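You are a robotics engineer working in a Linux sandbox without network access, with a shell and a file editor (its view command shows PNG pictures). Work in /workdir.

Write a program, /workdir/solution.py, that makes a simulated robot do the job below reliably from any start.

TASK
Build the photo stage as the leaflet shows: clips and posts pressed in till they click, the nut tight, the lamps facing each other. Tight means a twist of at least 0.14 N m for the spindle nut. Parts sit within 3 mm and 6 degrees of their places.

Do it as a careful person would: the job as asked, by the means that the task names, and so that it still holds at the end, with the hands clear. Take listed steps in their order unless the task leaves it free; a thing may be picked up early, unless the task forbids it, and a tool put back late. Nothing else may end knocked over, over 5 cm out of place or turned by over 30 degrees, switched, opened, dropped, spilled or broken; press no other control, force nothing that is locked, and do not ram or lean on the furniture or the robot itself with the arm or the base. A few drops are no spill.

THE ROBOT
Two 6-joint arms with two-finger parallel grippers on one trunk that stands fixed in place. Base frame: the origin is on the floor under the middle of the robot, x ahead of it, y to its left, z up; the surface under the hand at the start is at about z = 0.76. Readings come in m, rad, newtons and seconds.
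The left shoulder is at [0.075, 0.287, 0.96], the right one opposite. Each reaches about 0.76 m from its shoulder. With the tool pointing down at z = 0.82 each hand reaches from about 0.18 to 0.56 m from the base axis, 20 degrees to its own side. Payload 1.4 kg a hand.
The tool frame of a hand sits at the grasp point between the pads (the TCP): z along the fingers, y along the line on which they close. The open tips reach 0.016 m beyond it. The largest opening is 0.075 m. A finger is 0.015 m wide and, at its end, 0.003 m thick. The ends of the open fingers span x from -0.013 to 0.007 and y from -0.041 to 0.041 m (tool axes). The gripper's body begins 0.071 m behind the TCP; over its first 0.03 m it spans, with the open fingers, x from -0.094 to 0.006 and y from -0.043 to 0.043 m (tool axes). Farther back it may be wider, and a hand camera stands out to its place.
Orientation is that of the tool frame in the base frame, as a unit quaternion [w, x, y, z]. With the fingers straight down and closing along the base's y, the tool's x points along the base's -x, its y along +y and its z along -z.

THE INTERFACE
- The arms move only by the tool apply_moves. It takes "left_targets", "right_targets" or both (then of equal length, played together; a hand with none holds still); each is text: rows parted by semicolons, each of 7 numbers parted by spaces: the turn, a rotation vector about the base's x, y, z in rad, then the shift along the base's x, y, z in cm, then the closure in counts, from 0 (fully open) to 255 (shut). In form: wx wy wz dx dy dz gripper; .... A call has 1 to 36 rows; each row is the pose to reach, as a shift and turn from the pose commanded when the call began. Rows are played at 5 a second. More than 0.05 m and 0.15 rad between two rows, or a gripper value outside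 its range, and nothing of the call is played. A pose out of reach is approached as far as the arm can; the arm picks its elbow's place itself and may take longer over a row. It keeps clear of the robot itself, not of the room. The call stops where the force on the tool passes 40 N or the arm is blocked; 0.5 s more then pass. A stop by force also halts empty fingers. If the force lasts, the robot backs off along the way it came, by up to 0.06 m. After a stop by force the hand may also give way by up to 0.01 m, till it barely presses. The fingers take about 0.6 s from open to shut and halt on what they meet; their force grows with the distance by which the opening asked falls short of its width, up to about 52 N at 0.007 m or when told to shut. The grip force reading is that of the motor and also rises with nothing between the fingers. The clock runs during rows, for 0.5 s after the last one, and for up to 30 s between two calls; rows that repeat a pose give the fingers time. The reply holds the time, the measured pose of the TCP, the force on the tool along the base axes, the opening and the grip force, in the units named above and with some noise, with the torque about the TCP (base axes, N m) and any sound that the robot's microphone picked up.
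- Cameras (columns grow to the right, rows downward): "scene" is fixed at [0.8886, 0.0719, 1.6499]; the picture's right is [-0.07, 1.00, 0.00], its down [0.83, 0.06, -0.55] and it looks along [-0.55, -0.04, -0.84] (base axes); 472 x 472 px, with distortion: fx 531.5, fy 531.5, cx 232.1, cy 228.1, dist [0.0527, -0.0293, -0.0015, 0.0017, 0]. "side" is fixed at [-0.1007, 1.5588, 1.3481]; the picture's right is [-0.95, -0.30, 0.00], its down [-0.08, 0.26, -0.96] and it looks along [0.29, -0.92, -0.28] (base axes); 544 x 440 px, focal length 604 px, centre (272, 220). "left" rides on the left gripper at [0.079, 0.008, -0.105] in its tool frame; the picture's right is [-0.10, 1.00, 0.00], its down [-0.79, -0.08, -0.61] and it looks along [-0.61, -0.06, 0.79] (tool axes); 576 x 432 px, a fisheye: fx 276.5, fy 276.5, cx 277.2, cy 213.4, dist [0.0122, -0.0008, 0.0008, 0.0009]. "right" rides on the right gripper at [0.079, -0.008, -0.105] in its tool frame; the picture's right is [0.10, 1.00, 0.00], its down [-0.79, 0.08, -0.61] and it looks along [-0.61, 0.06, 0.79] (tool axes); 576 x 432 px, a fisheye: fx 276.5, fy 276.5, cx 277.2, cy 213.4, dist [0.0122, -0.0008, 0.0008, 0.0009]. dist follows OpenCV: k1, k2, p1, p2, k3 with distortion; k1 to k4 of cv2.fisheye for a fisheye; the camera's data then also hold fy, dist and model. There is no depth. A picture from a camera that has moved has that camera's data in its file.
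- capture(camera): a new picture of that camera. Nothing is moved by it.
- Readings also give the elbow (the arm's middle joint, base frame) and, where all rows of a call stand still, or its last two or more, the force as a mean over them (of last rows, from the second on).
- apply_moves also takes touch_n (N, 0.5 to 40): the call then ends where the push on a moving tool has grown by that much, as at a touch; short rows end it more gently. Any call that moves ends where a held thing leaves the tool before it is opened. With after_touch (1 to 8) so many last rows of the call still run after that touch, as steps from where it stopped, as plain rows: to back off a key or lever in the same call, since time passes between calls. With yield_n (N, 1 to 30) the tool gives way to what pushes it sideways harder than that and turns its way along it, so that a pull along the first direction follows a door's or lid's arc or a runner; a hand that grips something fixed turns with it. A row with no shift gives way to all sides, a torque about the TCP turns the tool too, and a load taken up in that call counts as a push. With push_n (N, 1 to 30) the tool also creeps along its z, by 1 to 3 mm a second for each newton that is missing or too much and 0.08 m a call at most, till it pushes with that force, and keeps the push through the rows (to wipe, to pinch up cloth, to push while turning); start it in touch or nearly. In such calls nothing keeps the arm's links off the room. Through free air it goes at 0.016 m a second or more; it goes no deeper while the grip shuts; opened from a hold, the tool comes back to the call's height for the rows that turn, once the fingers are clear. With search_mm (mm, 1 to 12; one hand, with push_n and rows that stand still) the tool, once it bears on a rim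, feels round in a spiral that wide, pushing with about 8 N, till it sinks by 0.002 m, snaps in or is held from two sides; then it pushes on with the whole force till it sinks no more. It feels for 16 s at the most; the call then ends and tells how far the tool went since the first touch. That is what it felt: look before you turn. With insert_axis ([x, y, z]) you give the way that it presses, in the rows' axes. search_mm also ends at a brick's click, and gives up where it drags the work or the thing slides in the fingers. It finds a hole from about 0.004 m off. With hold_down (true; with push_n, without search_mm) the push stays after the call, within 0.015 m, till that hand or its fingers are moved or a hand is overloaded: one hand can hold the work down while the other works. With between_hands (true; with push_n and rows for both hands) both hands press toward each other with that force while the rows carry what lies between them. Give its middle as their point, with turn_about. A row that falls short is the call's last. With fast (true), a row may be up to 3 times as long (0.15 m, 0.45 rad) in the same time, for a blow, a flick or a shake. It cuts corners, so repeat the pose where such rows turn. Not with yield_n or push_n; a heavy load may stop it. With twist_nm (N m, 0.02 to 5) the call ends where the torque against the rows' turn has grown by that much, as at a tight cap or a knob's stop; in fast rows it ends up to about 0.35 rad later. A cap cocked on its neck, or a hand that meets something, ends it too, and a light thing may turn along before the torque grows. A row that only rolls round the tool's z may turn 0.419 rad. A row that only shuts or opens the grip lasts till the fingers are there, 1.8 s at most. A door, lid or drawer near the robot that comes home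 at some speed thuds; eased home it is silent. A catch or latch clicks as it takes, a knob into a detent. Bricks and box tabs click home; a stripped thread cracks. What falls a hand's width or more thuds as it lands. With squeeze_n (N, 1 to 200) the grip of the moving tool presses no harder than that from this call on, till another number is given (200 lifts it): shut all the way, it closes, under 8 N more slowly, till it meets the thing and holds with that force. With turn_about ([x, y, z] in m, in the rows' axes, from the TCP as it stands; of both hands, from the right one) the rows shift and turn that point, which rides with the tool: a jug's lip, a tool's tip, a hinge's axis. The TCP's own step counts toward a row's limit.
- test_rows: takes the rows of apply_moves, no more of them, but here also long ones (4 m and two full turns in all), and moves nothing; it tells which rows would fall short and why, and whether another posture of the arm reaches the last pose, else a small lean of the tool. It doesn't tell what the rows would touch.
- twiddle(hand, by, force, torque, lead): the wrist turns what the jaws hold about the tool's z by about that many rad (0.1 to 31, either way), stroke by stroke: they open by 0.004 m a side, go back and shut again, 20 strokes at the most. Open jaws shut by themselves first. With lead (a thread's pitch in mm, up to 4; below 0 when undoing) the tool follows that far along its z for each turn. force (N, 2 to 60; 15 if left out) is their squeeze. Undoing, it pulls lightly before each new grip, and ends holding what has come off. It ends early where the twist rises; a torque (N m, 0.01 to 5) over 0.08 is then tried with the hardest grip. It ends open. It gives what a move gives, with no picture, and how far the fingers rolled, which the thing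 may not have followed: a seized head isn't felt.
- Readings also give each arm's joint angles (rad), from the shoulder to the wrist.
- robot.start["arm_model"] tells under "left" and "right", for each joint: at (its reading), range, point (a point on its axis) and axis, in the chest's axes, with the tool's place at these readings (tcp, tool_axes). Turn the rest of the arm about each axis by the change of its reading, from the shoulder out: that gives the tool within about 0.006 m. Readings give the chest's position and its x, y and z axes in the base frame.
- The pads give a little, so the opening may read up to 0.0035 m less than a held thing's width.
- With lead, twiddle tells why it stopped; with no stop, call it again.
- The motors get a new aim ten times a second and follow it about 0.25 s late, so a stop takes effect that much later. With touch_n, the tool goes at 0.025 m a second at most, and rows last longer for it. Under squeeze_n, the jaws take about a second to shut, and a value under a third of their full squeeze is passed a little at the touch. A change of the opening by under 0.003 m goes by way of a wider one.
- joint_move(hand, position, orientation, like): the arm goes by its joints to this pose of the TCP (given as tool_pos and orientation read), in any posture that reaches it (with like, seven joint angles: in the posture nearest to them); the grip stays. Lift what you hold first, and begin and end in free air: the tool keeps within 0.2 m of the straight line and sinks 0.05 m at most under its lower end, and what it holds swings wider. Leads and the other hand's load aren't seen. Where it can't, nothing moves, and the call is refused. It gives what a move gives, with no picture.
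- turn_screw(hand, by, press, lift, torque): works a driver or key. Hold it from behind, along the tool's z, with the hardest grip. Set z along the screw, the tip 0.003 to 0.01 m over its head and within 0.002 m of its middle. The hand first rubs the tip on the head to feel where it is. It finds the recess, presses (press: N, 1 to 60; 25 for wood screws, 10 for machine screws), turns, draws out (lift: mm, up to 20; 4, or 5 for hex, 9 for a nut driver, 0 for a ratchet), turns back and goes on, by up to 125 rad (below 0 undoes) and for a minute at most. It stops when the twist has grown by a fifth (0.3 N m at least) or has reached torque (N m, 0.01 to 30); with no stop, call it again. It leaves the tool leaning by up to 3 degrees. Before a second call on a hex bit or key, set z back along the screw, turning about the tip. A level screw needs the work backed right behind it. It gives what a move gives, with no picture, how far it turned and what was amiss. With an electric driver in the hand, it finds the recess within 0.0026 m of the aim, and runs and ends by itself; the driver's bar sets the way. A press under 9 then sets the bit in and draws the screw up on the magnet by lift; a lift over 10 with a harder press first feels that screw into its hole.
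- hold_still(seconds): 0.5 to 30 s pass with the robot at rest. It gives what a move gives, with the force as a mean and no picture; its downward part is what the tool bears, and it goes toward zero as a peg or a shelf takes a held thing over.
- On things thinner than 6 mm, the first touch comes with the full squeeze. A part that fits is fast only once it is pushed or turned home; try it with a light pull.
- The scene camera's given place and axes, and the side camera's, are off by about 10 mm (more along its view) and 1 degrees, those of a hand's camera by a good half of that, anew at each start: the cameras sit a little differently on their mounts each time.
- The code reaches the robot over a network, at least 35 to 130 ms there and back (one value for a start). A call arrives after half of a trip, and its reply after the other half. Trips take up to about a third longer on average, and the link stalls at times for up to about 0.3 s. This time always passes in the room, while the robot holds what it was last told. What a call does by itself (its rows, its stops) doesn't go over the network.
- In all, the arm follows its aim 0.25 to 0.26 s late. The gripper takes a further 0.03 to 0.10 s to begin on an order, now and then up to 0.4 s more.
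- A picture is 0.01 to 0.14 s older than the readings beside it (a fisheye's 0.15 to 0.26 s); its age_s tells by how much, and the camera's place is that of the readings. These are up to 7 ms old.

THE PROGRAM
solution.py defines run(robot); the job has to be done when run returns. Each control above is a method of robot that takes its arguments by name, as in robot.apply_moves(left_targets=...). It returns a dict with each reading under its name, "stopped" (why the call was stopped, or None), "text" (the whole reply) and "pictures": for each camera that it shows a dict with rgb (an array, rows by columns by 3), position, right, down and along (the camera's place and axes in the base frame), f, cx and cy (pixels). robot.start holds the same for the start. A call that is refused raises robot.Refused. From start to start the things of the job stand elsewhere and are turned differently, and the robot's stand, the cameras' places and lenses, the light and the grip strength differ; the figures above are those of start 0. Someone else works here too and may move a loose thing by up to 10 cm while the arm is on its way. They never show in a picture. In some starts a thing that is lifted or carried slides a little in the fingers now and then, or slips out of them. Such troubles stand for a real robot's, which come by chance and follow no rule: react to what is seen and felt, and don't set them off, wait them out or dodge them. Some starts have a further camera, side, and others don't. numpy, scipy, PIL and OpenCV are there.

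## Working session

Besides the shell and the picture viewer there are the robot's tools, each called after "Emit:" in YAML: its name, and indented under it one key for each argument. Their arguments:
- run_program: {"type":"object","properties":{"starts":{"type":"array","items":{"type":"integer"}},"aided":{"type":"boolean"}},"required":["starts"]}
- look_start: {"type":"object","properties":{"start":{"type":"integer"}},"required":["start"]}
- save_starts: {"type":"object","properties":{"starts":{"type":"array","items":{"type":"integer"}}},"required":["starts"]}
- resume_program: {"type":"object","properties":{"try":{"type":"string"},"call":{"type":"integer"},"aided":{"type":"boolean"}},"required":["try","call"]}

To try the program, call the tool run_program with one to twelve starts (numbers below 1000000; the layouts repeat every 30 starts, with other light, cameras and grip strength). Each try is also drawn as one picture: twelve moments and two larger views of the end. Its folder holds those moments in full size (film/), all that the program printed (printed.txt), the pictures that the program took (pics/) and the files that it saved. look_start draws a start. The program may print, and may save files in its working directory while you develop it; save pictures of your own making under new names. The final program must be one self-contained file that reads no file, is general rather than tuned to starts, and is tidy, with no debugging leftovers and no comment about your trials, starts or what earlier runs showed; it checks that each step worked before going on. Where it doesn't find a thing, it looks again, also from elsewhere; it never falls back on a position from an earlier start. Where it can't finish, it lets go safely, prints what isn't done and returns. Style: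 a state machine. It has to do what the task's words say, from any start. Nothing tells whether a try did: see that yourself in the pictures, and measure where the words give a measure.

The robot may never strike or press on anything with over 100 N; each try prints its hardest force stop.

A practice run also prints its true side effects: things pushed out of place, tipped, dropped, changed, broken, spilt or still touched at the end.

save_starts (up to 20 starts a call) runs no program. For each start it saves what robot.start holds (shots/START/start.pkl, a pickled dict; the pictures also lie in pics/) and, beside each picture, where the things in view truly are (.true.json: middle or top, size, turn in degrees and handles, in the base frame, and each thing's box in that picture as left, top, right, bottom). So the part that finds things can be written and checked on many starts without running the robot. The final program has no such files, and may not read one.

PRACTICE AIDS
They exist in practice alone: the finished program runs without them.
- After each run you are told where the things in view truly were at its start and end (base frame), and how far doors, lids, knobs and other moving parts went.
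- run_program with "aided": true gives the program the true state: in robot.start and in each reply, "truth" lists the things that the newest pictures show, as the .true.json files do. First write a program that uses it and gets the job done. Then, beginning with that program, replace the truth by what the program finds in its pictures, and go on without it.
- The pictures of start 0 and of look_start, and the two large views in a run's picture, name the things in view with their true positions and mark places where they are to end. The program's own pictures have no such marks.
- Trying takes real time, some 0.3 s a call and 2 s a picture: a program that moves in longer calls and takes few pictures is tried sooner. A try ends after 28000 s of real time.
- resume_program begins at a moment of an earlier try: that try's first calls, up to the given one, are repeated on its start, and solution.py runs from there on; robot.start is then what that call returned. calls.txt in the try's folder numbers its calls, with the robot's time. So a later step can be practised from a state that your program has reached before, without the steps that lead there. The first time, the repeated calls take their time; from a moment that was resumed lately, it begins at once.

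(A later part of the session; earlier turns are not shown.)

```bash
cd /workdir; cat src/job.py src/search.py
```

```text
# ---------------------------------------------------------------- the state machine

MOST_TROUBLES, MOST_MOVES = 8, 40


class Job(NutFitter):
    """Each state does one piece of the work and gives the next state; after a trouble the work goes on at "again"."""

    def __init__(self, robot):
        super().__init__(robot)
        self.steps = leaflet_steps()
        self.things = [self.world.add(step.name) for step in self.steps]
        self.step, self.plan, self.hand, self.again = None, None, None, self.calibrating
        self.uncalibrated, self.troubles, self.shaken = list(HANDS), 0, False
        self.unchecked = [step for step in self.steps if step.name in ('plinth', 'lamp', 'orange', 'blue', 'backdrop')]

    def run(self):
        state = self.starting
        while state:
            try:
                state = state()
            except (Trouble, self.robot.Refused) as trouble:
                state = self.troubled(state, trouble)
        undone = [step.title for step in self.steps if not step.done]
        print('not done: ' + ', '.join(undone) if undone else 'the photo stage is built')

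    def troubled(self, state, trouble):
        print('%s: %s' % (self.step.title if self.step else 'looking round', trouble))
        counter = self.step or self
        counter.troubles += 1
        self.shaken |= isinstance(trouble, Bumped) and self.board.found
        thing = self.step and self.step.thing
        if thing and thing.parent is None and counter.troubles % 2 == 0:
            thing.found = False
        if thing and not thing.found and not self.step.done:
            self.again = self.planning
        if thing and thing.parent in HANDS:
            self.again = self.setting_aside if counter.troubles == 4 and len(thing.kind.rests) > 1 else self.planning
        if state == self.leaving:
            return None
        if state == self.giving_up:
            return self.leaving
        return self.giving_up if counter.troubles > MOST_TROUBLES else self.retreating

    def starting(self):
        for arm in self.arms.values():
            arm.anchor()
        for hand in HANDS:
            self.calibrate_mount(hand)
        return self.calibrating

    def calibrating(self):
        while self.uncalibrated:
            self.calibrate(self.uncalibrated[0])
            self.uncalibrated.pop(0)
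        self.review()
        return self.surveying

    def surveying(self):
        self.again = self.surveying
        views = [view for view, _ in self.shots]
        self.find_board(views)
        self.find_all(views, scatter=0.02 * self.troubles)
        if not all(thing.found for thing in self.things):
            self.find_all(views, leniency=0.9, scatter=0.06)
        self.shots = []
        return self.choosing

    def choosing(self):
        self.step = next((step for step in self.steps if not step.done), None)
        if self.step is None:
            return self.checking
        if self.step.thing and self.step.thing.parent is self.host(self.step):
            self.hand = None
            return self.verifying
        if self.step.thing is None:
            twins = [step for step in self.steps if step.name == self.step.name]
            things = [thing for thing in self.things if thing.name == self.step.name]
            if len(twins) > 1:
                things = min(things, things[::-1], key=lambda order: sum(map(self.bother, twins, order)))
            for step, thing in zip(twins, things):
                step.thing = thing
        return self.planning

    def bother(self, step, thing):
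        """What it would cost to bring one of two like parts to a seat."""
        planner = Planner(self.world, thing, self.board)
        found = thing.found and planner.direct(planner.starts(), self.goal(step), step)
        return found[0].cost + found[1].cost if found else 20

    def planning(self):
        step, thing, self.again = self.step, self.step.thing, self.planning
        step.moves += 1
        if step.moves > MOST_MOVES:
            return self.giving_up
        if not thing.found:
            return self.seeking
        held = thing.parent in HANDS
        self.plan = Planner(self.world, thing, self.board, step.troubles).plan(
            self.goal(step), step, self.present_grasp(thing) if held else None)
        if not held:
            return self.shoving if self.plan.way == 'shove' else self.taking
        return {'seat': self.seating, 'board': self.setting_down, 'air': self.handing_over,
                'aside': self.setting_aside}[self.plan.way]

    def seeking(self):
        self.seek(self.step.thing, self.goal(self.step))
        far, _ = gap(self.world.pose(self.step.thing), self.goal(self.step))
        if far > 0.003 or self.step.fix == 'screw':
            return self.planning
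        self.step.turned = nearest_turn(self.step.thing.kind, self.step.seat,
                                        inv(self.world.pose(self.host(self.step))) @ self.world.pose(self.step.thing))
        self.world.put(self.step.thing, self.host(self.step), self.step.place, spread(0.8, 10, 0.3, 1.5))
        return self.pressing if self.step.fix == 'click' else self.verifying

    def taking(self):
        if self.grip(self.step.thing, self.plan.take):
            self.lift(self.plan.take.hand, LIFT)
        return self.planning

    def shoving(self):
        self.shove(self.step.thing, self.plan.take, self.plan.then)
        return self.planning

    def setting_down(self):
        self.put_down(self.step.thing, self.plan.then.pose)
        return self.planning

    def setting_aside(self):
        self.again = self.planning
        self.set_aside(self.step.thing)
        self.step.thing.found = False
        return self.planning

    def handing_over(self):
        self.hand_over(self.step.thing, self.plan.then)
        return self.planning

    def seating(self):
        step, self.hand = self.step, self.step.thing.parent
        step.turned = inv(self.world.pose(self.host(step))) @ self.plan.then.pose
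        self.insert(step)
        self.again = {'screw': self.tightening, 'click': self.pressing, None: self.verifying}[step.fix]
        if step.fix == 'click' and self.arms[self.hand].clicked():
            self.again = self.finishing
        self.release(step)
        return self.again

    def tightening(self):
        step = self.step
        self.hand = self.tighten(step)
        self.world.put(step.thing, self.base, step.seat, spread(0.5, 1, 0.3, 3))
        if self.examine(step, [self.look(self.hand)]) and self.height(step) > 0.004:
            raise Trouble('the nut binds before it is down')
        return self.finishing

    def pressing(self):
        step, self.again = self.step, self.pressing
        if self.press_top(step):
            return self.finishing
        if step.troubles == 0:
            raise Trouble('no click was heard')
        return self.verifying

    def verifying(self):
        step, self.again = self.step, self.verifying
        thing, hands = step.thing, [self.hand] if self.hand else []
        if not self.examine(step, map(self.look, hands)) or self.fault(step):
            self.world.loosen(thing, spread(0.5, 1, 0.2, 1))
            place = self.world.pose(thing)[:3, 3]
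            if not self.examine(step, self.survey(place + self.chance.uniform(-0.07, 0.07, (2, 3)) * [1, 1, 0])):
                self.again = self.planning
                raise self.lost(thing, 'is not in its seat')
        return {None: self.finishing, 'turn': self.turning, 'place': self.planning}[self.fault(step)]

    def turning(self):
        self.step.moves += 1
        if self.step.moves > MOST_MOVES:
            return self.giving_up
        self.hand = self.set_right(self.step)
        return self.verifying

    def finishing(self):
        """Notes a part as seated; only a lamp's turn and the backdrop's place stay as they were seen."""
        step = self.step
        if step.name not in ('lamp', 'backdrop'):
            self.world.put(step.thing, self.host(step), step.place, spread(0.4, 0.5, 0.2, 0.3))
        step.done = True
        if step.host and step.host.name == 'lamp' and self.fault(step.host):
            step.host.done, self.step = False, step.host
            return self.turning
        return self.choosing

    def checking(self):
        """A last look at the parts that sit loosely; one that is amiss is done again."""
        if not self.unchecked:
            return self.leaving
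        self.again, seen = self.checking, []
        for step in self.unchecked:
            self.world.loosen(step.thing, spread(0.3, 1.0 * (step.name == 'lamp'), 0.2, 0.5))
        for view in self.survey(apply(self.base.T, [(-0.06, 0.08, 0), (-0.06, -0.08, 0)])):
            seen += [step for step in self.unchecked if self.examine(step, [view])]
        for step in self.unchecked:
            step.done = step in seen and not self.fault(step)
        self.unchecked = []
        return self.choosing

    def retreating(self):
        """Takes the hands off what they may touch."""
        for hand, arm in self.arms.items():
            if arm.grip and not self.load(hand):
                arm.open_to(min(OPENING, arm.width + 0.012))
            if self.world.tool(hand)[2, 3] < 0.92 and Room(self.world, hand).clearance(arm.q, arm.width) < 0.025:
                self.lift(hand, LIFT)
        return self.regaining if self.shaken else self.again

    def regaining(self):
        """After a bump, looks at what a hand holds and where the base is; if that has moved, so may all else."""
        self.shaken, before = False, self.base.T
        for hand in filter(self.load, HANDS):
            self.look_at_load(self.look(hand), self.load(hand))
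        self.world.loosen(self.base, spread(0, 5, 15, 0))
        self.find_base(min(HANDS, key=lambda hand: bool(self.load(hand))))
        self.shots = []
        if gap(self.base.T, before)[0] > 0.008:
            for thing in self.things:
                thing.found &= thing.parent is not None
            self.find_all()
        return self.again

    def giving_up(self):
        for hand in HANDS:
            if self.load(hand):
                self.set_aside(self.load(hand))
        self.retreating()
        return self.leaving

    def leaving(self):
        for hand in HANDS:
            self.park(hand)
        return None


def run(robot):
    Job(robot).run()


# ---------------------------------------------------------------- finding the kit and its parts

# kind: (paint, height of its patch, radius of the patch's hole, radius of the patch)
PATCHES = {'ring': ('blue', 0.009, 0.0121, 0.0235), 'platter': ('white', 0.005, 0, 0.06), 'nut': ('brass', 0.008, 0, 0.013),
           'plinth': ('red', 0.02, 0, 0.027), 'clip': ('yellow', 0.012, 0, 0.015), 'orange': ('orange', 0.005, 0, 0.022),
           'blue': ('blue', 0.005, 0, 0.022)}
# kind: (height of its outline, half its length, half its width)
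OBLONGS = {'lamp': (0.034, 0.018, 0.023), 'post': (0.008, 0.04, 0.007)}
# where the racks hold things, in the board's frame (mm, degrees)
RACKED = {'post': ((112, -172, 2.5, 0), (112, -208, 2.5, 0)), 'orange': ((35, -261, 0, 90),), 'blue': ((35, -197, 0, 90),),
          'backdrop': ((55, 293, 0, 0),)}
# the least score at which a guess is believed, in the order in which the kinds are looked for
LEAST = {'backdrop': 0.7, 'post': 0.4, 'orange': 0.75, 'blue': 0.75, 'platter': 0.55, 'plinth': 0.85, 'ring': 0.5,
         'clip': 0.8, 'nut': 0.7, 'lamp': 0.55, 'base': 0.4, 'board': 0.2}
# by how much more a guess has to score for the search to end
SURE = 1.25
# the turns that leave a lamp's outer box as it is, no turn first
FLIPS = [pose(R, KINDS['lamp'].middle - R @ KINDS['lamp'].middle)
         for R in (rz(a * np.pi) @ ry(b * np.pi / 2) for a in range(2) for b in range(4))]
# places to look at, in the board's frame
SURVEY = ((-0.1, 0.1, 0), (-0.08, 0.27, 0), (0.12, 0.24, 0), (-0.1, -0.1, 0), (-0.08, -0.28, 0), (0.12, -0.22, 0))


class Finder(Surveyor):
    """Finds the kit and its parts in pictures."""

    def standing(self, but=None):
        return [(t.solids, self.world.pose(t)) for t in self.world.things
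                if t.found and t is not but and t.parent not in HANDS]

    def bearers(self):
        return [(t.solids, self.world.pose(t)) for t in self.world.things
                if t.found and (t in (self.base, self.board) or t.parent is self.base and t.name == 'platter')]

    def occupied(self, kind, T):
        middle = apply(T, kind.middle)
        return any(s.depth(apply(inv(self.world.pose(t)), middle)) < 0.004
                   for t in self.world.things if t.found and t.kind.holds and (t.parent is None or t.kind is kind)
                   for s in t.solids)

    def find_board(self, views):
        ground, kind = Ground(views, WHOLE_TABLE, cell=0.005), self.board.kind
        others, guesses = self.standing(self.board), []
        for point, yaw, _ in ground.peaks(ground.racks(), 2, 0.04):
            T = pose(rz(yaw), np.r_[point[:2], BOARD])
            some = zip(*(best_views(views, apply(T, s.middle), others, 3) for s in kind.solids[1:4]))
            some = [view for three in some for view in three]
            slid = [Guess(kind, T @ pose(None, (0, y, 0)), spread(0.1, 1.5, 4, 0.5)) for y in np.arange(-3, 4) * 0.008]
            guesses += [likeliest(slid, some, others)] if some else []
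        best = max(guesses, key=lambda guess: guess.score, default=None)
        if best is not None and best.score > LEAST['board']:
            self.world.put(self.board, None, best.T, spread(0.1, 0.3, 1.5, 0.5))

    def in_nest(self, thing, views, seats):
        """Guesses at a thing in the racks' places and in some seats."""
        racks = [self.world.pose(self.board) @ pose(rz(np.radians(yaw)), np.array([x, y, z]) / 1000)
                 for x, y, z, yaw in RACKED.get(thing.name, ())]
        others, cov = self.standing(thing), spread(0.7 if thing.name == 'post' else 2.5, 1, 2.2, 0.7)
        nests = [(T, best_views(views, apply(T, thing.kind.middle), others, 5)) for T in racks + list(seats)]
        return [likeliest([Guess(thing.kind, T, cov)], some, others) for T, some in nests if some]

    def lying_at(self, thing, views, point, yaws=None):
        """The best guess at a thing that lies about a point: in its usual ways, else in any."""
        kind, others, best = thing.kind, self.standing(thing), []
        some = best_views(views, point + 0.012 * UP, others, 5)
        usual = 1 if thing.name in ('lamp', 'plinth') else len(kind.rests)
        for rests, handicap in ((kind.rests[:usual], 0.0), (kind.rests[usual:], 0.07)):
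            if some and rests and not any(guess.score > SURE * LEAST[thing.name] for guess in best):
                guesses = []
                for rest in rests:
                    period = 2 * np.pi / (len(kind.turns) if abs(rest[2, 2]) > 0.9 else 1)
                    for yaw in np.arange(0, period - 0.01, np.pi / 6) if yaws is None else yaws:
                        cov = about(spread(5, 9 if yaws is None else 6, 2.5, 3), -rz(yaw) @ rest[:3, :3] @ kind.middle)
                        guesses.append(Guess(kind, pose(rz(yaw), point) @ rest, cov, handicap))
                flat = likeliest(guesses, some, others)
                cov = about(spread(14, 6, 2, 3), -flat.T[:3, :3] @ kind.middle)
                best += [flat, likeliest([Guess(kind, flat.T, cov, handicap + 0.02)], some, others)]
        best = max(best, key=lambda guess: guess.score, default=None)
        return self.faces_told(best, others) if best and kind.marks else best

    @staticmethod
    def faces_told(guess, others):
        """A guess at a lamp, turned the way round that its marks show, or else upright."""
        def odd(flip):
            return (guess.T @ flip)[2, 2] < 0.7

        kind, views = guess.kind, [view for view, _ in guess.fits]
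        flip = max(FLIPS, key=lambda flip: np.mean([kind.marking(view, T @ flip, others) for view, T in guess.fits])
                   - 0.3 * odd(flip))
        cov = about(spread(2, 2, 1, 1), -(guess.T @ flip)[:3, :3] @ kind.middle)
        return likeliest([Guess(kind, guess.T @ flip, cov, 0.04 * odd(flip))], views, others)

    def on_table(self, thing, views, area, wanted):
        """Guesses at a thing that lies somewhere in an area, until so many are sure. One far from the board,
        or in one picture alone, is likelier to be something else."""
        world, ground, guesses = self.world, Ground(views, area, self.bearers()), []
        if thing.name in OBLONGS:
            votes = ground.oblongs(OBLONGS[thing.name][0], OBLONGS[thing.name][1:])
        elif thing.name in PATCHES:
            votes = ground.spots(*PATCHES[thing.name])
        else:
            return []
        taken = [(apply(world.pose(t), t.kind.middle), min(0.8 * t.kind.size, 0.02)) for t in world.things
                 if t.found and t.kind.holds]
        for point, yaw, _ in ground.peaks(votes, 7 if thing.name in OBLONGS else 4, 0.025, taken):
            sure = [apply(guess.T, guess.kind.middle) for guess in guesses if guess.score > SURE * LEAST[thing.name]]
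            if len(sure) < wanted and all(np.linalg.norm(point[:2] - other[:2]) > 0.02 for other in sure):
                guess = self.lying_at(thing, views, point, yaw + np.arange(4) * np.pi / 2 if thing.name in OBLONGS else None)
                if guess:
                    beyond = np.abs(apply(inv(self.board.T), point)[:2]) - (0.16, 0.32)
                    guess.handicap += max(np.linalg.norm(np.maximum(beyond, 0)) - 0.11, 0) + 0.06 * (len(guess.fits) < 2)
                    guesses.append(guess)
        return guesses

    def settle(self, thing, guess):
        """Notes a thing as found; one that lies about flat on a level ground is taken to lie just so."""
        kind, T, cov = thing.kind, guess.T, guess.cov + spread(0.5, 1, 1.5, 1)
        for rest, turn in itertools.product(kind.rests, kind.turns):
            up = guess.T[:3, :3] @ (rest @ turn)[2, :3]
            R = rot(np.cross(up, UP)) @ guess.T[:3, :3]
            flat = pose(R, apply(guess.T, kind.middle) - R @ kind.middle)
            if up[2] > np.cos(0.07):
                points = apply(flat, kind.skin)
                floor = floor_at(self.bearers(), points[:, :2])
                clear = points[:, 2].min() - floor.max()
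                if abs(clear) < 0.004 and np.mean(floor > floor.max() - 0.001) > 0.8:
                    T, cov = shifted(flat, -clear * UP), spread(0.4, 2, 2, 0.5)
                break
        self.world.put(thing, None, T, cov)
        thing.votes = 0.0

    def find(self, name, views, area, seats=(), leniency=1.0):
        """Looks for the missing things of one kind, first where they belong and then in an area."""
        missing = [t for t in self.world.things if t.name == name and not t.found]
        for search in (lambda: self.in_nest(missing[0], views, seats),
                       lambda: self.on_table(missing[0], views, area, len(missing))):
            for guess in sorted(search() if missing else [], key=lambda guess: -guess.score):
                if missing and guess.score > leniency * LEAST[name] and not self.occupied(guess.kind, guess.T):
                    self.settle(missing.pop(0), guess)

    def find_all(self, views=(), seats=(), leniency=1.0, scatter=0.0):
        """Looks over the whole kit, for the board and for all that is missing."""
        places = SURVEY + scatter * self.chance.uniform(-1, 1, (len(SURVEY), 3)) * [1, 1, 0]
        middle = self.board.T if self.board.found else shifted(self.base.T, (BOARD - BASE_TOP) * UP)
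        views = [*views, *self.survey(apply(middle, places))]
        self.find_board(views)
        if not self.board.found:
            raise Trouble('the board is not to be seen')
        for name in LEAST:
            self.find(name, views, WHOLE_TABLE, [T for kind, T in seats if kind == name], leniency)

    def seek(self, thing, seat):
        """Looks for a thing around where it was last, then all over the table, again and again."""
        last = apply(thing.T, thing.kind.middle)
        if last[2] > TABLE - 0.02:
            turns = self.chance.uniform(0, 2) + np.arange(3) * 2.1
            views = list(self.survey([np.r_[last[:2], BOARD] + 0.08 * rz(turn)[:, 0] for turn in turns]))
            self.find(thing.name, views, (last[:2] - 0.14, last[:2] + 0.14), [seat])
        for leniency in (1.0, 0.8):
            if not thing.found:
                self.find_all((), [(thing.name, seat)], leniency, 0.06)
        if not thing.found:
            raise Trouble('the %s is not to be found' % thing.name)

    def observe(self, view, thing, move=None):
        """Takes in a thing from a picture if it shows there; by the spread move, if it clearly fits better so."""
        def shows(match):
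            return match.quality >= 0.5 and match.count >= 20 and match.score > 0.63 * LEAST[thing.name]

        match = self.world.match(view, thing)
        if move is not None:
            other = self.world.match(view, thing, move=move)
            if shows(other) and other.score > 1.1 * match.score + 0.04:
                self.world.loosen(thing, move)
                match = other
        if shows(match):
            self.world.believe(view, thing, match)
            if thing.kind.marks and self.mistaken(view, thing):
                raise Trouble('the lamp is not the way round that it seemed')
        return shows(match)

    def mistaken(self, view, thing):
        """Sums up, picture by picture, which way round a bare lamp's marks show it; turns it so once that is clear."""
        if any(t.parent is thing or t.parent in HANDS for t in self.world.things if t is not thing):
            return False
        self.place(view)
        T, others = self.world.pose(thing), self.standing(thing)
        marks = np.array([thing.kind.marking(view, T @ flip, others) for flip in FLIPS])
        thing.votes = np.maximum(0.8 * thing.votes + marks - marks[0], -1)
        if thing.votes.max() < 0.9:
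            return False
        flip = FLIPS[thing.votes.argmax()]
        thing.T, thing.votes = thing.T @ flip, 0.0
        if thing.parent in HANDS:
            self.grasp = self.grasp.turned(inv(flip))
        return True
```

```bash
cd /workdir; cat src/plan.py src/parts.py
```

```text
# ---------------------------------------------------------------- choosing grasps

SIDE_GAP = 0.007
LIFT, SHOVE = 0.045, 0.04
# with the elbow's angle under this, the arm can be set less and less finely
BENT = 1.15
# what it costs to put a part down and take it anew; a grasp that costs over 1 is shaky, and may be worth that
DETOUR = 0.8
Option = collections.namedtuple('Option', 'cost hand grasp pose')
Plan = collections.namedtuple('Plan', 'take way then')


class Grasp:
    """A pose of the tool on a part, the point between the pads, and the part's width there.
    A flat grasp reaches down to what the part lies on; a rough one only serves to shift it."""

    def __init__(self, T, point, width, cost=0.0, flat=False, rough=False):
        self.T, self.point, self.width, self.cost, self.flat, self.rough = T, point, width, cost, flat, rough
        self.opening = width and min(OPENING, width + 2 * SIDE_GAP - 0.004 * rough)

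    def turned(self, turn):
        return Grasp(turn @ self.T, apply(turn, self.point), self.width, self.cost, self.flat, self.rough)


def hand_gap(hand, T, width, P):
    """How far some points are from a hand at the pose T."""
    P = apply(inv(T), P)
    return min(s.depth(P).min() for s in finger_solids(round(width * 1000)))


def hand_points(hand, T, width):
    balls = hand_balls(hand, round(width * 1000))
    return apply(T, balls[balls[:, 3] == 0, :3])


@functools.lru_cache(None)
def grasps_of(name):
    kind, grasps = KINDS[name], []
    for hold in kind.holds:
        frame = {'x': rz(np.pi / 2), 'y': np.eye(3), 'z': rx(np.pi / 2)}[hold.axis]
        flips = (0, np.pi) if len(kind.turns) == 1 or hold.axis == 'z' else (0,)
        for lean, flip in itertools.product(np.radians(np.arange(-180, 180, 6) + 2), flips):
            R = frame @ rz(flip) @ ry(-lean) @ DOWN
            T = pose(R, hold.point - hold.depth * R[:, 2])
            if hold.floor is not None:
                if abs(lean) > 0.85:
                    continue
                T[2, 3] += hold.floor - apply(T, [(-0.006, 0, 0.016), (0.0063, 0, 0.016)])[:, 2].min()
            P = hand_points('left', T, hold.width + 0.002)
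            palm = finger_solids(0)[2].depth(apply(inv(T), kind.skin)).min()
            if palm > 0.01 and min(s.depth(P).min() for s in kind.solids if s.thick) > 0:
                grasps.append(Grasp(T, apply(T, hold.depth * UP), hold.width, hold.cost, hold.floor is not None))
    return grasps


def rough_grasps(kind, P):
    """Grasps from all sides on a part that lies at P, whichever way its faces look."""
    points, grasps = apply(P, kind.skin), []
    middle, low, top = apply(P, kind.middle), points[:, 2].min(), points[:, 2].max()
    for heading in np.radians(np.arange(0, 360, 8)):
        across = rz(heading)[:, 1]
        reach = (points - middle) @ across
        skew = np.arccos(np.abs(across @ P[:3, :3]).max())
        for lean, sunk in itertools.product(np.radians([-20, 0, 15, 27, 35, 39, 43, 47, 51]), (0.017, 0.011, 0.007)):
            point = np.r_[(middle + across * (reach.max() + reach.min()) / 2)[:2], max(top - sunk, low + 0.003) + 0.002]
            grasps.append(Grasp(inv(P) @ backed(tool_pose(point, heading, lean), 0.012), apply(inv(P), point),
                                np.ptp(reach), 2 * skew + 60 * (0.017 - sunk), rough=True))
    return grasps


def pokes_of(kind):
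    """Poses in which the fingertips press on a part's top: shut, or one on each side of a clip's slot."""
    pokes, top = [], kind.skin[:, 2].max() * UP
    frames = [(np.eye(3), 0.0)] if kind.round else [(np.eye(3), 0.011), (rz(np.pi / 2), 0.0)]
    for (frame, width), lean in itertools.product(frames, np.radians(np.arange(-16, 50, 6))):
        R = frame @ ry(-lean) @ DOWN
        tip = np.array([np.clip(-R[2, 0] / 0.17, -1, 1) * 0.006, 0, 0.016])
        pokes.append(Grasp(pose(R, top - R @ tip), top, width))
    return pokes


def shoves(kind, P, way):
    """Poses from which the shut fingertips, leaning far out, shove a part that lies at P along a level way."""
    points, middle, grasps = apply(P, kind.skin), apply(P, kind.middle), []
    behind = middle + way * (((points - middle) @ way).min() - 0.004)
    for heading, lean, roll, sunk in itertools.product(range(-70, 71, 10), range(44, 65, 4),
                                                       (-105, -90, -75, -60, 60, 75, 90, 105), (0.005, 0.007)):
        R = tool_pose(middle, *np.radians([heading, lean]))[:3, :3] @ rz(np.radians(roll))
        tips = hand_points('left', pose(R), 0.0)
        lowest = tips[:, 2].min()
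        blade = tips[tips[:, 2] < lowest + sunk]
        T = pose(R, np.r_[(behind - blade[(blade @ way).argmax()])[:2], points[:, 2].max() - sunk - lowest])
        grasps.append(Grasp(inv(P) @ T, apply(inv(P), behind), 0.0, abs(R[:, 2] @ way) - 100 * sunk + 0.7))
    return grasps


def hands_gap(giver, A, a, taker, B, b):
    """The gap between two hands with these poses and openings."""
    if balls_gap(*(moved(T, balls[balls[:, 3] > 0]) for T, balls in
                   ((A, hand_balls(giver, 0)), (B, hand_balls(taker, 0))))) < 0.006:
        return 0.0
    return min(hand_gap(giver, A, a, hand_points(taker, B, b)), hand_gap(taker, B, b, hand_points(giver, A, a)))


def backed(T, d):
    return T @ pose(None, -d * UP)


class Planner:
    """Finds how to bring a thing to a pose: straight, by way of the board, or from hand to hand.
    A whim above zero shakes up the costs, so that other grasps get their turn."""

    def __init__(self, world, thing, board, whim=0):
        self.world, self.thing, self.board, self.kind = world, thing, board, thing.kind
        self.whim, self.chance = min(0.4 * whim, 1.0), np.random.default_rng(whim)
        self.rooms = {hand: Room(world, hand, but=[thing], other=False) for hand in HANDS}
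        self.held, self.easy = thing.parent in HANDS, whim > 1
        self.stances = {}

    def effort(self, hand, grasp, P, rise, slack):
        T = P @ grasp.T
        if T[2, 2] > 0.2:
            return np.inf
        q = self.world.joints_for(hand, T, False)
        least = leeway(q)
        if least >= slack:
            least = min(least, 0.03 + leeway(self.world.joints_for(hand, shifted(T, rise * UP), False)))
        return np.inf if least < slack else 4 * max(0, 0.25 - least) + 1.2 * max(0, BENT - q[2]) + (1 + T[2, 2])

    def squeeze(self, hand, grasp, P, rise, need):
        """A cost for how little room an open hand has on its way down to a grasp."""
        least = 0.008
        for h in (0.006 if self.held and grasp.flat else 0.0025, 0.02, rise):
            T = shifted(P @ grasp.T, h * UP)
            gap_here = self.rooms[hand].clearance(self.world.joints_for(hand, T, False), grasp.opening, T, 0.008)
            if gap_here < need:
                return np.inf
            least = min(least, gap_here + 0.004 * (grasp.flat and h < 0.01))
        return 100 * (0.008 - least)

    def best(self, hand, grasp, goals, rise, bound=np.inf, easy=False):
        """The cheapest of some (cost, pose) goals for one grasp, or None."""
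        slack, need = (0.0, 0.0005) if easy or self.easy else (0.03, 0.002)
        found = None
        efforts = [(cost + self.effort(hand, grasp, P, rise, slack), i) for i, (cost, P) in enumerate(goals)]
        for cost, i in sorted(efforts):
            if cost >= bound:
                break
            cost += self.squeeze(hand, grasp, goals[i][1], rise, need)
            if cost < bound:
                bound, found = cost, Option(cost, hand, grasp, goals[i][1])
        return found

    def options(self, goals, rise, grasps=None):
        """All grasps that serve at one of the goals, the cheapest first."""
        found = [self.best(hand, grasp, goals, rise) for hand in HANDS for grasp in grasps or grasps_of(self.thing.name)]
        found = [o._replace(cost=o.cost + o.grasp.cost + self.whim * self.chance.uniform(0, 2)) for o in found if o]
        return sorted(found, key=lambda o: o.cost)

    def alike(self, P, cost=0.0):
        return [(cost, P @ turn) for turn in self.kind.turns]

    def straight(self, starts, goals, rise, suits=None):
        """The cheapest pair of a start and one of the goals with the same grasp, or None."""
        bound, found = np.inf, None
        for start in starts:
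            if start.cost >= bound:
                continue
            some = goals if suits is None else [goal for goal in goals if suits(start, goal[1])]
            end = self.best(start.hand, start.grasp, some, rise, bound - start.cost, self.held)
            if end:
                bound, found = start.cost + end.cost, (start, end)
        return found

    def spots(self, count=5):
        """Free places on the board, within reach of both hands where that can be."""
        B, size = self.world.pose(self.board), self.kind.size
        room = self.rooms['left']
        places = apply(B, [(x, y, 0) for x in np.arange(-0.135, 0.14, 0.015) for y in np.arange(-0.29, 0.3, 0.015)])
        inside = (np.abs(apply(inv(B), places)[:, :2]) < np.array([0.155, 0.315]) - size).all(1)
        free = np.min([s.depth(apply(into, places + 0.005 * UP)) for s, into in room.solids
                       if s is not self.board.solids[0]], axis=0) - size
        far = np.max([np.abs(np.linalg.norm((places - shoulder(h))[:, :2], axis=1) - 0.36) for h in HANDS], axis=0)
        costs = 6 * far + 25 * np.maximum(0.04 - free, 0) + self.whim * self.chance.uniform(0, 1, len(far))
        costs[~inside | (free < 0.008)] = np.inf
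        chosen = []
        for i in np.argsort(costs):
            if costs[i] < np.inf and len(chosen) < count and all(np.linalg.norm(places[i] - p) > 0.05 for p in chosen):
                chosen.append(places[i])
        return chosen

    def layings(self, rest):
        """Poses in which the thing could be put down in one way of lying."""
        upright = abs(rest[2, 2]) > 0.9
        yaws = np.arange(0, 2 * np.pi / (len(self.kind.turns) if upright else 1) - 0.01, np.pi / 9)
        return [pose(rz(yaw), spot) @ rest for spot in self.spots() for yaw in yaws]

    def stops(self, rest, ends):
        """Where the thing could be put down so that one of the ending grasps can take it from there."""
        goals = []
        for P in self.layings(rest):
            bound = np.inf
            for end in ends[:30]:
                again = self.best(end.hand, end.grasp, self.alike(P), LIFT, bound - end.cost)
                bound = end.cost + again.cost if again else bound
            goals += self.alike(P, bound) if bound < np.inf else []
        return goals

    def handy(self, rest):
        """Places to put the thing down at where no end is in sight yet, with costs left to chance."""
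        rng = np.random.default_rng(int(1e6 * abs(self.world.pose(self.thing)[0, 3])))
        return [goal for P in self.layings(rest) for goal in self.alike(P, rng.uniform(0, 2) - rest[2, 2])]

    def meeting(self, start, taker, grasp):
        """Where in the air the thing could be while both hands hold it."""
        giver, world = start.hand, self.world
        if giver not in self.stances:
            rng, self.stances[giver] = np.random.default_rng(0), []
            for _ in range(2500):
                T = tool_pose(rng.uniform((0.3, -0.1, 0.95), (0.48, 0.1, 1.1)),
                              -SIDE[giver] * rng.uniform(-0.6, 2.2), rng.uniform(-0.3, 1.9))
                T[:3, :3] = T[:3, :3] @ rz(rng.uniform(-1.8, 1.8))
                qs = [world.joints_for(giver, backed(T, d), False) for d in (0, 0.04)]
                if min(map(leeway, qs)) > 0.12:
                    self.stances[giver].append((min(map(leeway, qs)), qs[0], T))
        found, across = [], inv(start.grasp.T) @ grasp.T
        for least, q, T in self.stances[giver]:
            other = world.joints_for(taker, T @ across, False)
            if leeway(other) > 0.1:
                least = min(least, leeway(other), leeway(world.joints_for(taker, backed(T @ across, 0.05), False)))
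                found += [(min(least, 0.35) - 0.3 * T[2, 3], len(found), q, T, other)] if least > 0.1 else []
        for _, _, q, T, other in sorted(found, reverse=True)[:25]:
            room, P = self.rooms[giver], T @ inv(start.grasp.T)
            mine, theirs = room.balls(giver, q, T, 0.02), room.balls(taker, other, T @ across, 0.02)
            if (min(arms_gap(mine[-12:], theirs), arms_gap(theirs[-12:], mine)) > 0.02
                    and apply(P, self.kind.skin)[:, 2].min() > 0.92 and room.clearance(q, 0.02, T) > 0.025
                    and self.rooms[taker].clearance(other, 0.02, T @ across) > 0.025):
                return P
        return None

    def through_air(self, starts, ends):
        need = 0.002 if self.held else 0.004
        pairs = []
        for start, turn in itertools.product(starts, self.kind.turns[::2 if self.kind.round else 1]):
            for end in ends:
                along = start.grasp.T[:3, 2] @ turn[:3, :3] @ end.grasp.T[:3, 2]
                if end.hand != start.hand and along < 0.35:
                    pairs.append((start.cost + end.cost + max(along, -0.4), len(pairs), start, end, turn))
        searches = 0
        for _, _, start, end, turn in sorted(pairs)[:6000]:
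            a, b = start.grasp, end.grasp.turned(turn)
            if all(hands_gap(start.hand, backed(a.T, da), wa, end.hand, backed(b.T, db), wb) > need for da, wa, db, wb in
                   ((0, a.width, 0, b.opening), (0, a.opening, 0, b.width), (0, a.width, 0.012, b.opening),
                    (0.012, a.opening, 0, b.width))):
                P, searches = self.meeting(start, end.hand, b), searches + 1
                if P is not None:
                    return start, Option(end.cost, end.hand, b, P)
                if searches > 120:
                    break
        return None

    def nearer(self):
        """How to shove a thing that lies out of reach along a free way towards an arm, or None."""
        now, found = self.world.pose(self.thing), []
        skin, room = apply(now, self.kind.skin), self.rooms['left']
        for turn in np.radians(np.arange(75, 286, 15)):
            way = rz(turn)[:, 0]
            swept = np.concatenate([skin + s * SHOVE * way + 0.003 * UP for s in (0.5, 1, 1.2)])
            gain = np.subtract(*(min(np.linalg.norm(now[:3, 3] + d * way - shoulder(h)) for h in HANDS) for d in (0, SHOVE)))
            if gain > 0.3 * SHOVE and min(solid.depth(apply(into, swept)).min() for solid, into in room.solids) > 0.002:
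                starts = self.options([(1 - gain / SHOVE, now)], LIFT, shoves(self.kind, now, way))
                found.append(self.straight(starts, [(0.0, shifted(now, SHOVE * way))], LIFT))
        return min(filter(None, found), key=lambda pair: pair[0].cost + pair[1].cost, default=None)

    def starts(self, grasp=None):
        now = self.world.pose(self.thing)
        return [Option(0.0, self.thing.parent, grasp, now)] if self.held else self.options(self.alike(now), LIFT)

    def direct(self, starts, goal, step):
        """The grasp and the turn with which the thing goes straight to its seat; a nut needs room to turn on."""
        def spins(start, P):
            return all(leeway(self.world.joints_for(start.hand, P @ pose(rz(-a)) @ start.grasp.T, False)) > 0.08
                       for a in (0.5, 1.0, 1.5))

        return self.straight([start for start in starts if not start.grasp.rough], self.alike(goal), step.rise,
                             spins if step.fix == 'screw' else None)

    def plan(self, goal, step, grasp=None):
        """The next grasp and what to do with it; grasp is the present one where the thing is held."""
        now, starts = self.world.pose(self.thing), self.starts(grasp)
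        direct = self.direct(starts, goal, step)
        bound = direct[1].cost + max(direct[0].grasp.cost - 1, 0) - DETOUR if direct else np.inf
        ends = [end for end in self.options(self.alike(goal), step.rise) if end.cost < bound] if bound > 0 else []
        rests = sorted(self.kind.rests, key=lambda rest: (rest[2, 2] < 0.9, -rest[2, :3] @ now[2, :3]))[:2]
        for rest in rests:
            found = starts and ends and self.straight(starts, self.stops(rest, ends), LIFT)
            if found:
                return Plan(found[0], 'board', found[1])
        if direct:
            return Plan(direct[0], 'seat', direct[1])
        if not ends:
            raise Trouble('the place of the %s is out of reach' % step.title)
        if rests and not self.held:
            starts = starts + self.options([(1.0, now)], LIFT, rough_grasps(self.kind, now))
        if rests and (not self.held or grasp.rough):
            lying = min((rest @ turn for rest in self.kind.rests for turn in self.kind.turns),
                        key=lambda rest: -rest[2, :3] @ now[2, :3])
            found = self.straight(starts[:20], self.stops(lying, ends) or self.handy(lying), LIFT)
            if found:
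                return Plan(found[0], 'board', found[1])
        starts = [start for start in starts if not start.grasp.rough]
        found = self.through_air(starts, ends)
        if found:
            return Plan(found[0], 'air', found[1])
        found = self.straight(starts[:12], [goal for rest in self.kind.rests for goal in self.handy(rest)], LIFT)
        if found:
            return Plan(found[0], 'board', found[1])
        if self.held:
            return Plan(None, 'aside', None)
        found = self.thing.parent is None and self.kind.rests and self.nearer()
        if found:
            return Plan(found[0], 'shove', found[1])
        raise Trouble('no way to bring the %s to its place' % step.title)


# ---------------------------------------------------------------- the gripper

@functools.lru_cache(None)
def finger_solids(width):
    """The fingers and the gripper's body in the tool frame; the width is in mm."""
    side = [(6.3, 0, 16), (-6, 0, 16), (6.3, 2.6, 16), (-6, 2.6, 16), (6.3, 8.5, -14), (6.3, 2, -50),
            (6.3, 25, -50), (6.3, 26, -70), (6.3, 4, -70), (-75, 4, -62), (-75, 20, -70)]
    fingers = [Hull('finger', [(x, s * (width / 2 + y), z) for x, y, z in side]) for s in (-1, 1)]
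    return fingers + [box('finger', (-94, 8), (-46, 46), (-170, -68), drawn=False)]


class FingerOutline(Outline):
    """The edges of the fingers, which the hand's own camera always sees from the same side."""
    EDGES = [((-15.9, 0, 4), (-46.1, 1.93, -30), 1, 16), ((6.2, 3.14, 13), (6.05, 5.94, -2), -1, 9),
             ((6.33, 8.57, -14), (6.3, 21.14, -44), -1, 18), ((6.3, 1, 15.65), (6.3, 2, 15.65), -1, 3)]

    def __init__(self, view, cam, width, T, others=()):
        P, D = [], []
        for s in (-1, 1):
            for a, b, way, n in self.EDGES:
                a, b = (np.array(v) / 1000 * [1, s, 1] + [0, s * width / 2, 0] for v in (a, b))
                P.append(np.linspace(a, b, n))
                D.append(np.tile(unit(b - a) * way * s, (n, 1)))
        self.P, self.D = np.concatenate(P), np.concatenate(D)
        self.axis, self.weight = np.tile(unit([1, 1, 1]), (len(self.P), 1)), np.ones(len(self.P))
        self.view, self.cam, self.side = view, cam, np.zeros(len(self.P))


# ---------------------------------------------------------------- the kit
# Shapes are in mm. A part's frame lies in the middle of its underside, z up; a lamp shines along its x.
# The frames of the base and the board lie in the middle of their tops, x to the back, y to the left.

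TABLE, BOARD, BASE_TOP = 0.760, 0.766, 0.788
SPINDLE = (-12, 0)
POST_SOCKETS = ((-45, 100), (-45, -100))
CLIP_SOCKETS = ((65.7, 55.9), (65.7, -55.9))


def base_solids():
    solids = [box('plate', (-84.5, 84.5), (-119.2, 119.2), (-22, 0)), Disc('steel', 3.8, 0, 36.6, SPINDLE)]
    for (px, py), (x, y) in zip(POST_SOCKETS, CLIP_SOCKETS):
        solids += [Disc('white', 9.36, 0, 0.05, (px, py)), Disc('black', 5.18, 0, 0.1, (px, py)),
                   box('white', (x - 9.69, x + 9.69), (y - 12.48, y + 12.48), (0, 0.05)),
                   box('black', (x - 5.05, x + 5.05), (y - 8.29, y + 8.29), (0, 0.1))]
    return solids


def board_solids():
    leaflet = [(x, y, z) for y in (-220, 220) for x, z in ((245, -6), (385, 260), (400, -6))]
    return [box('board', (-160, 160), (-320, 320), (-6, 0)), box('wood', (8, 62), (-293, -165), (0, 14)),
            box('wood', (90, 134), (-308, -150), (0, 16)), box('wood', (-35, 145), (279, 307), (0, 16)),
            Hull('white', leaflet)]


def clip_solids():
    jaws = [prism('yellow', [(1.84 * s, 16.8), (10 * s, 16.8), (10 * s, 34), (3.7 * s, 34), (1.84 * s, 28)], (-12, 12))
            for s in (-1, 1)]
    return [box('yellow', (-12, 12), (-10, 10), (11, 16.8)), box('yellow', (-8, 8), (-5, 5), (0, 11))] + jaws


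def lamp_solids():
    solids = [box('slate', (-18, 11), (-23, 23), (0, 36)), box('slate', (11, 18), (-23, 23), (0, 2.9)),
              box('lens', (11, 11.1), (-15, 15), (5, 33.2)), Disc('black', 4.28, -0.05, 0)]
    for s in (-1, 1):
        solids += [box('slate', (11, 16.15), (20.1 * s, 23 * s), (2.9, 36)),
                   box('slate', (16.15, 18), (14.6 * s, 23 * s), (2.9, 36))]
    return solids


class Mark:
    """Spots on one face of a part that differ from the plain surface beside them: by being yellower, or by a step
    in brightness that is steeper than the surface's own shading. A row holds a spot and two plain points (mm)."""

    def __init__(self, normal, rows, step):
        self.normal, self.points, self.step = np.array(normal), np.reshape(rows, (-1, 3)) / 1000, step

    def evidence(self, view, T, bodies):
        """Up to 1 where the mark shows at the pose T, down to -1 where it ought to and does not."""
        P, eye = apply(T, self.points), view.cam[:3, 3]
        uv, rays = view.project(P, view.cam), unit(P - eye)
        facing = np.clip((-rays[0] @ T[:3, :3] @ self.normal - 0.25) / 0.3, 0, 1)
        if not facing:
            return 0.0
        seen = view.inside(uv) & (cast(bodies, eye, rays)[0] > np.linalg.norm(P - eye, axis=1) - 0.002)
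        seen = seen.reshape(-1, 3).all(1)
        if not seen.any():
            return 0.0
        rgb = view.sample(uv).reshape(-1, 3, 3)[seen]
        level = rgb.max(2) + 10
        yellow, steps = (rgb[..., 0] - rgb[..., 2]) / level, np.abs(np.diff(np.log(level)))
        contrast = np.maximum((yellow[:, 0] - yellow[:, 1]) / 0.3, (steps[:, 0] - steps[:, 1]) / self.step)
        return facing * seen.mean() * (2 * np.clip(np.percentile(contrast, 60), 0, 1) - 1)


# the lens, the slot on top, and the hole underneath
LAMP_MARKS = [Mark((1, 0, 0), [[(11.2, y, z)] + [(18, np.copysign(19, y), z)] * 2
                               for y in range(-11, 12, 5) for z in range(9, 31, 5)], np.inf),
              Mark((0, 0, 1), [[(x, y, 36) for x in (13.6, 8, 3)] for y in (-18.5, -17, -15.5, -8, 0, 8, 15.5, 17, 18.5)], 0.4),
              Mark((0, 0, -1), [[r * rz(k * np.pi / 4)[:, 0] for r in (1.5, 7, 11)] for k in range(8)], 0.33)]


def filter_solids(paint):
    return [box(paint, (-1.65, 1.65), (-19.1, 19.1), (0, 37.4)), box(paint, (-4.83, 4.83), (-18.7, 18.7), (37.4, 51))]


class Hold:
    """Where pads may go on a part: the point between them, the axis they close along and the width there,
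    how far beyond the TCP that point lies, the lowest level for a fingertip, and a cost."""

    def __init__(self, point, axis, width, depth=8, floor=None, cost=0.0):
        self.point, self.axis, self.cost = np.array(point) / 1000, axis, cost
        self.width, self.depth, self.floor = width / 1000, depth / 1000, None if floor is None else floor / 1000


class Kind:
    """A sort of thing: its shape, in how many turns about z it is the same, its holds, the ways it can lie,
    and marks that tell its faces apart."""

    def __init__(self, solids, turns=1, holds=(), rests=(), marks=()):
        self.solids, self.holds, self.round, self.marks = solids, holds, turns > 4, marks
        self.turns = [pose(rz(2 * np.pi * i / turns)) for i in range(turns)]
        self.skin = skin(solids)
        self.middle = (self.skin.min(0) + self.skin.max(0)) / 2
        self.size = np.linalg.norm(self.skin - self.middle, axis=1).max()
        self.rests = [pose(R, -R @ self.middle * [1, 1, 0] - UP * (self.skin @ R[2]).min()) for R in rests]

    def marking(self, view, T, others):
        """How well a picture bears out the marks at the pose T."""
        return sum(mark.evidence(view, T, view.hands + others + [(self.solids, T)]) for mark in self.marks)


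UPRIGHT, ON_SIDE, ON_FACE, ON_HEAD = np.eye(3), rx(np.pi / 2), ry(np.pi / 2), rx(np.pi)
FILTER_HOLDS = [Hold((0, 0, 45), 'x', 9.66, 9), Hold((0, 0, 45), 'y', 37.4, 9, cost=0.3),
                Hold((0, 11, 45), 'x', 9.66, 10, cost=0.5), Hold((0, -11, 45), 'x', 9.66, 10, cost=0.5),
                Hold((0, 0, 14), 'y', 38.2, 14, cost=1.0)]
KINDS = {
    'base': Kind(base_solids()),
    'board': Kind(board_solids()),
    'ring': Kind([Disc('steel', 26, 0, 10), Disc('blue', 21.2, 10, 10.03), Disc('white', 12.1, 10, 10.06),
                  Disc('black', 4.9, 10, 10.09)], 24, [Hold((0, 0, 0), 'y', 52, 12.5, 0.3)], [UPRIGHT]),
    'platter': Kind([Disc('white', 60, 0, 5), Disc('white', 18, 5, 17), Disc('black', 4.45, 17, 17.05)], 24,
                    [Hold((0, 0, 0), 'y', 36, 12, 5.3)], [UPRIGHT]),
    'nut': Kind([Disc('brass', 13, 0, 12), Disc('bore', 4.5, 12, 12.05)], 24, [Hold((0, 0, 0), 'y', 26, 12, 0.3)],
                [UPRIGHT]),
    'plinth': Kind([Disc('red', 27, 0, 33), Disc('black', 18.4, -0.05, 0)], 24, [Hold((0, 0, 20), 'y', 54, 7)],
                   [UPRIGHT, ON_HEAD]),
    'post': Kind([Disc('steel', 7, 13, 73.3), Disc('steel', 5, 0, 13), Disc('steel', 3.9, 73.3, 85)], 24,
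                 [Hold((0, 0, 50), 'y', 14, 6), Hold((0, 0, 65), 'y', 14, 7, cost=0.2),
                  Hold((0, 0, 35), 'y', 14, 7, cost=0.1), Hold((0, 0, 43), 'y', 14, 14, cost=1.0)], [ON_FACE]),
    'clip': Kind(clip_solids(), 2,
                 [Hold((0, 0, 26), 'x', 24, 8), Hold((0, 0, 26), 'y', 20, 8, cost=0.2),
                  Hold((0, 0, 27), 'x', 24, 12, cost=0.4), Hold((0, 0, 27), 'y', 20, 12, cost=0.5),
                  Hold((0, 0, 16), 'x', 24, 12, cost=0.6), Hold((0, 0, 16), 'y', 20, 12, cost=0.6),
                  Hold((0, 0, 17), 'z', 34, 12, cost=0.9)], [UPRIGHT, ON_SIDE, ON_FACE, ON_HEAD]),
    'lamp': Kind(lamp_solids(), 1, [Hold((-2, 0, 21), 'y', 46, 6), Hold((-4, 0, 18), 'z', 36, 8, cost=1.0),
                                    Hold((0, 17, 22), 'x', 36, 7, cost=2.3), Hold((0, -17, 22), 'x', 36, 7, cost=2.3)],
                 [UPRIGHT, ON_SIDE, ON_SIDE.T, ON_FACE, ON_FACE.T, ON_HEAD], LAMP_MARKS),
    'orange': Kind(filter_solids('orange'), 2, FILTER_HOLDS, [ry(1.49)]),
    'blue': Kind(filter_solids('blue'), 2, FILTER_HOLDS, [ry(1.49)]),
    'backdrop': Kind([box('green', (-85, 85), (-1.5, 1.5), (0, 120))], 2,
                     [Hold((x, 0, 103), 'y', 3, 4, cost=abs(x) / 100) for x in (0, -35, 35, -68, 68)]),
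}
```

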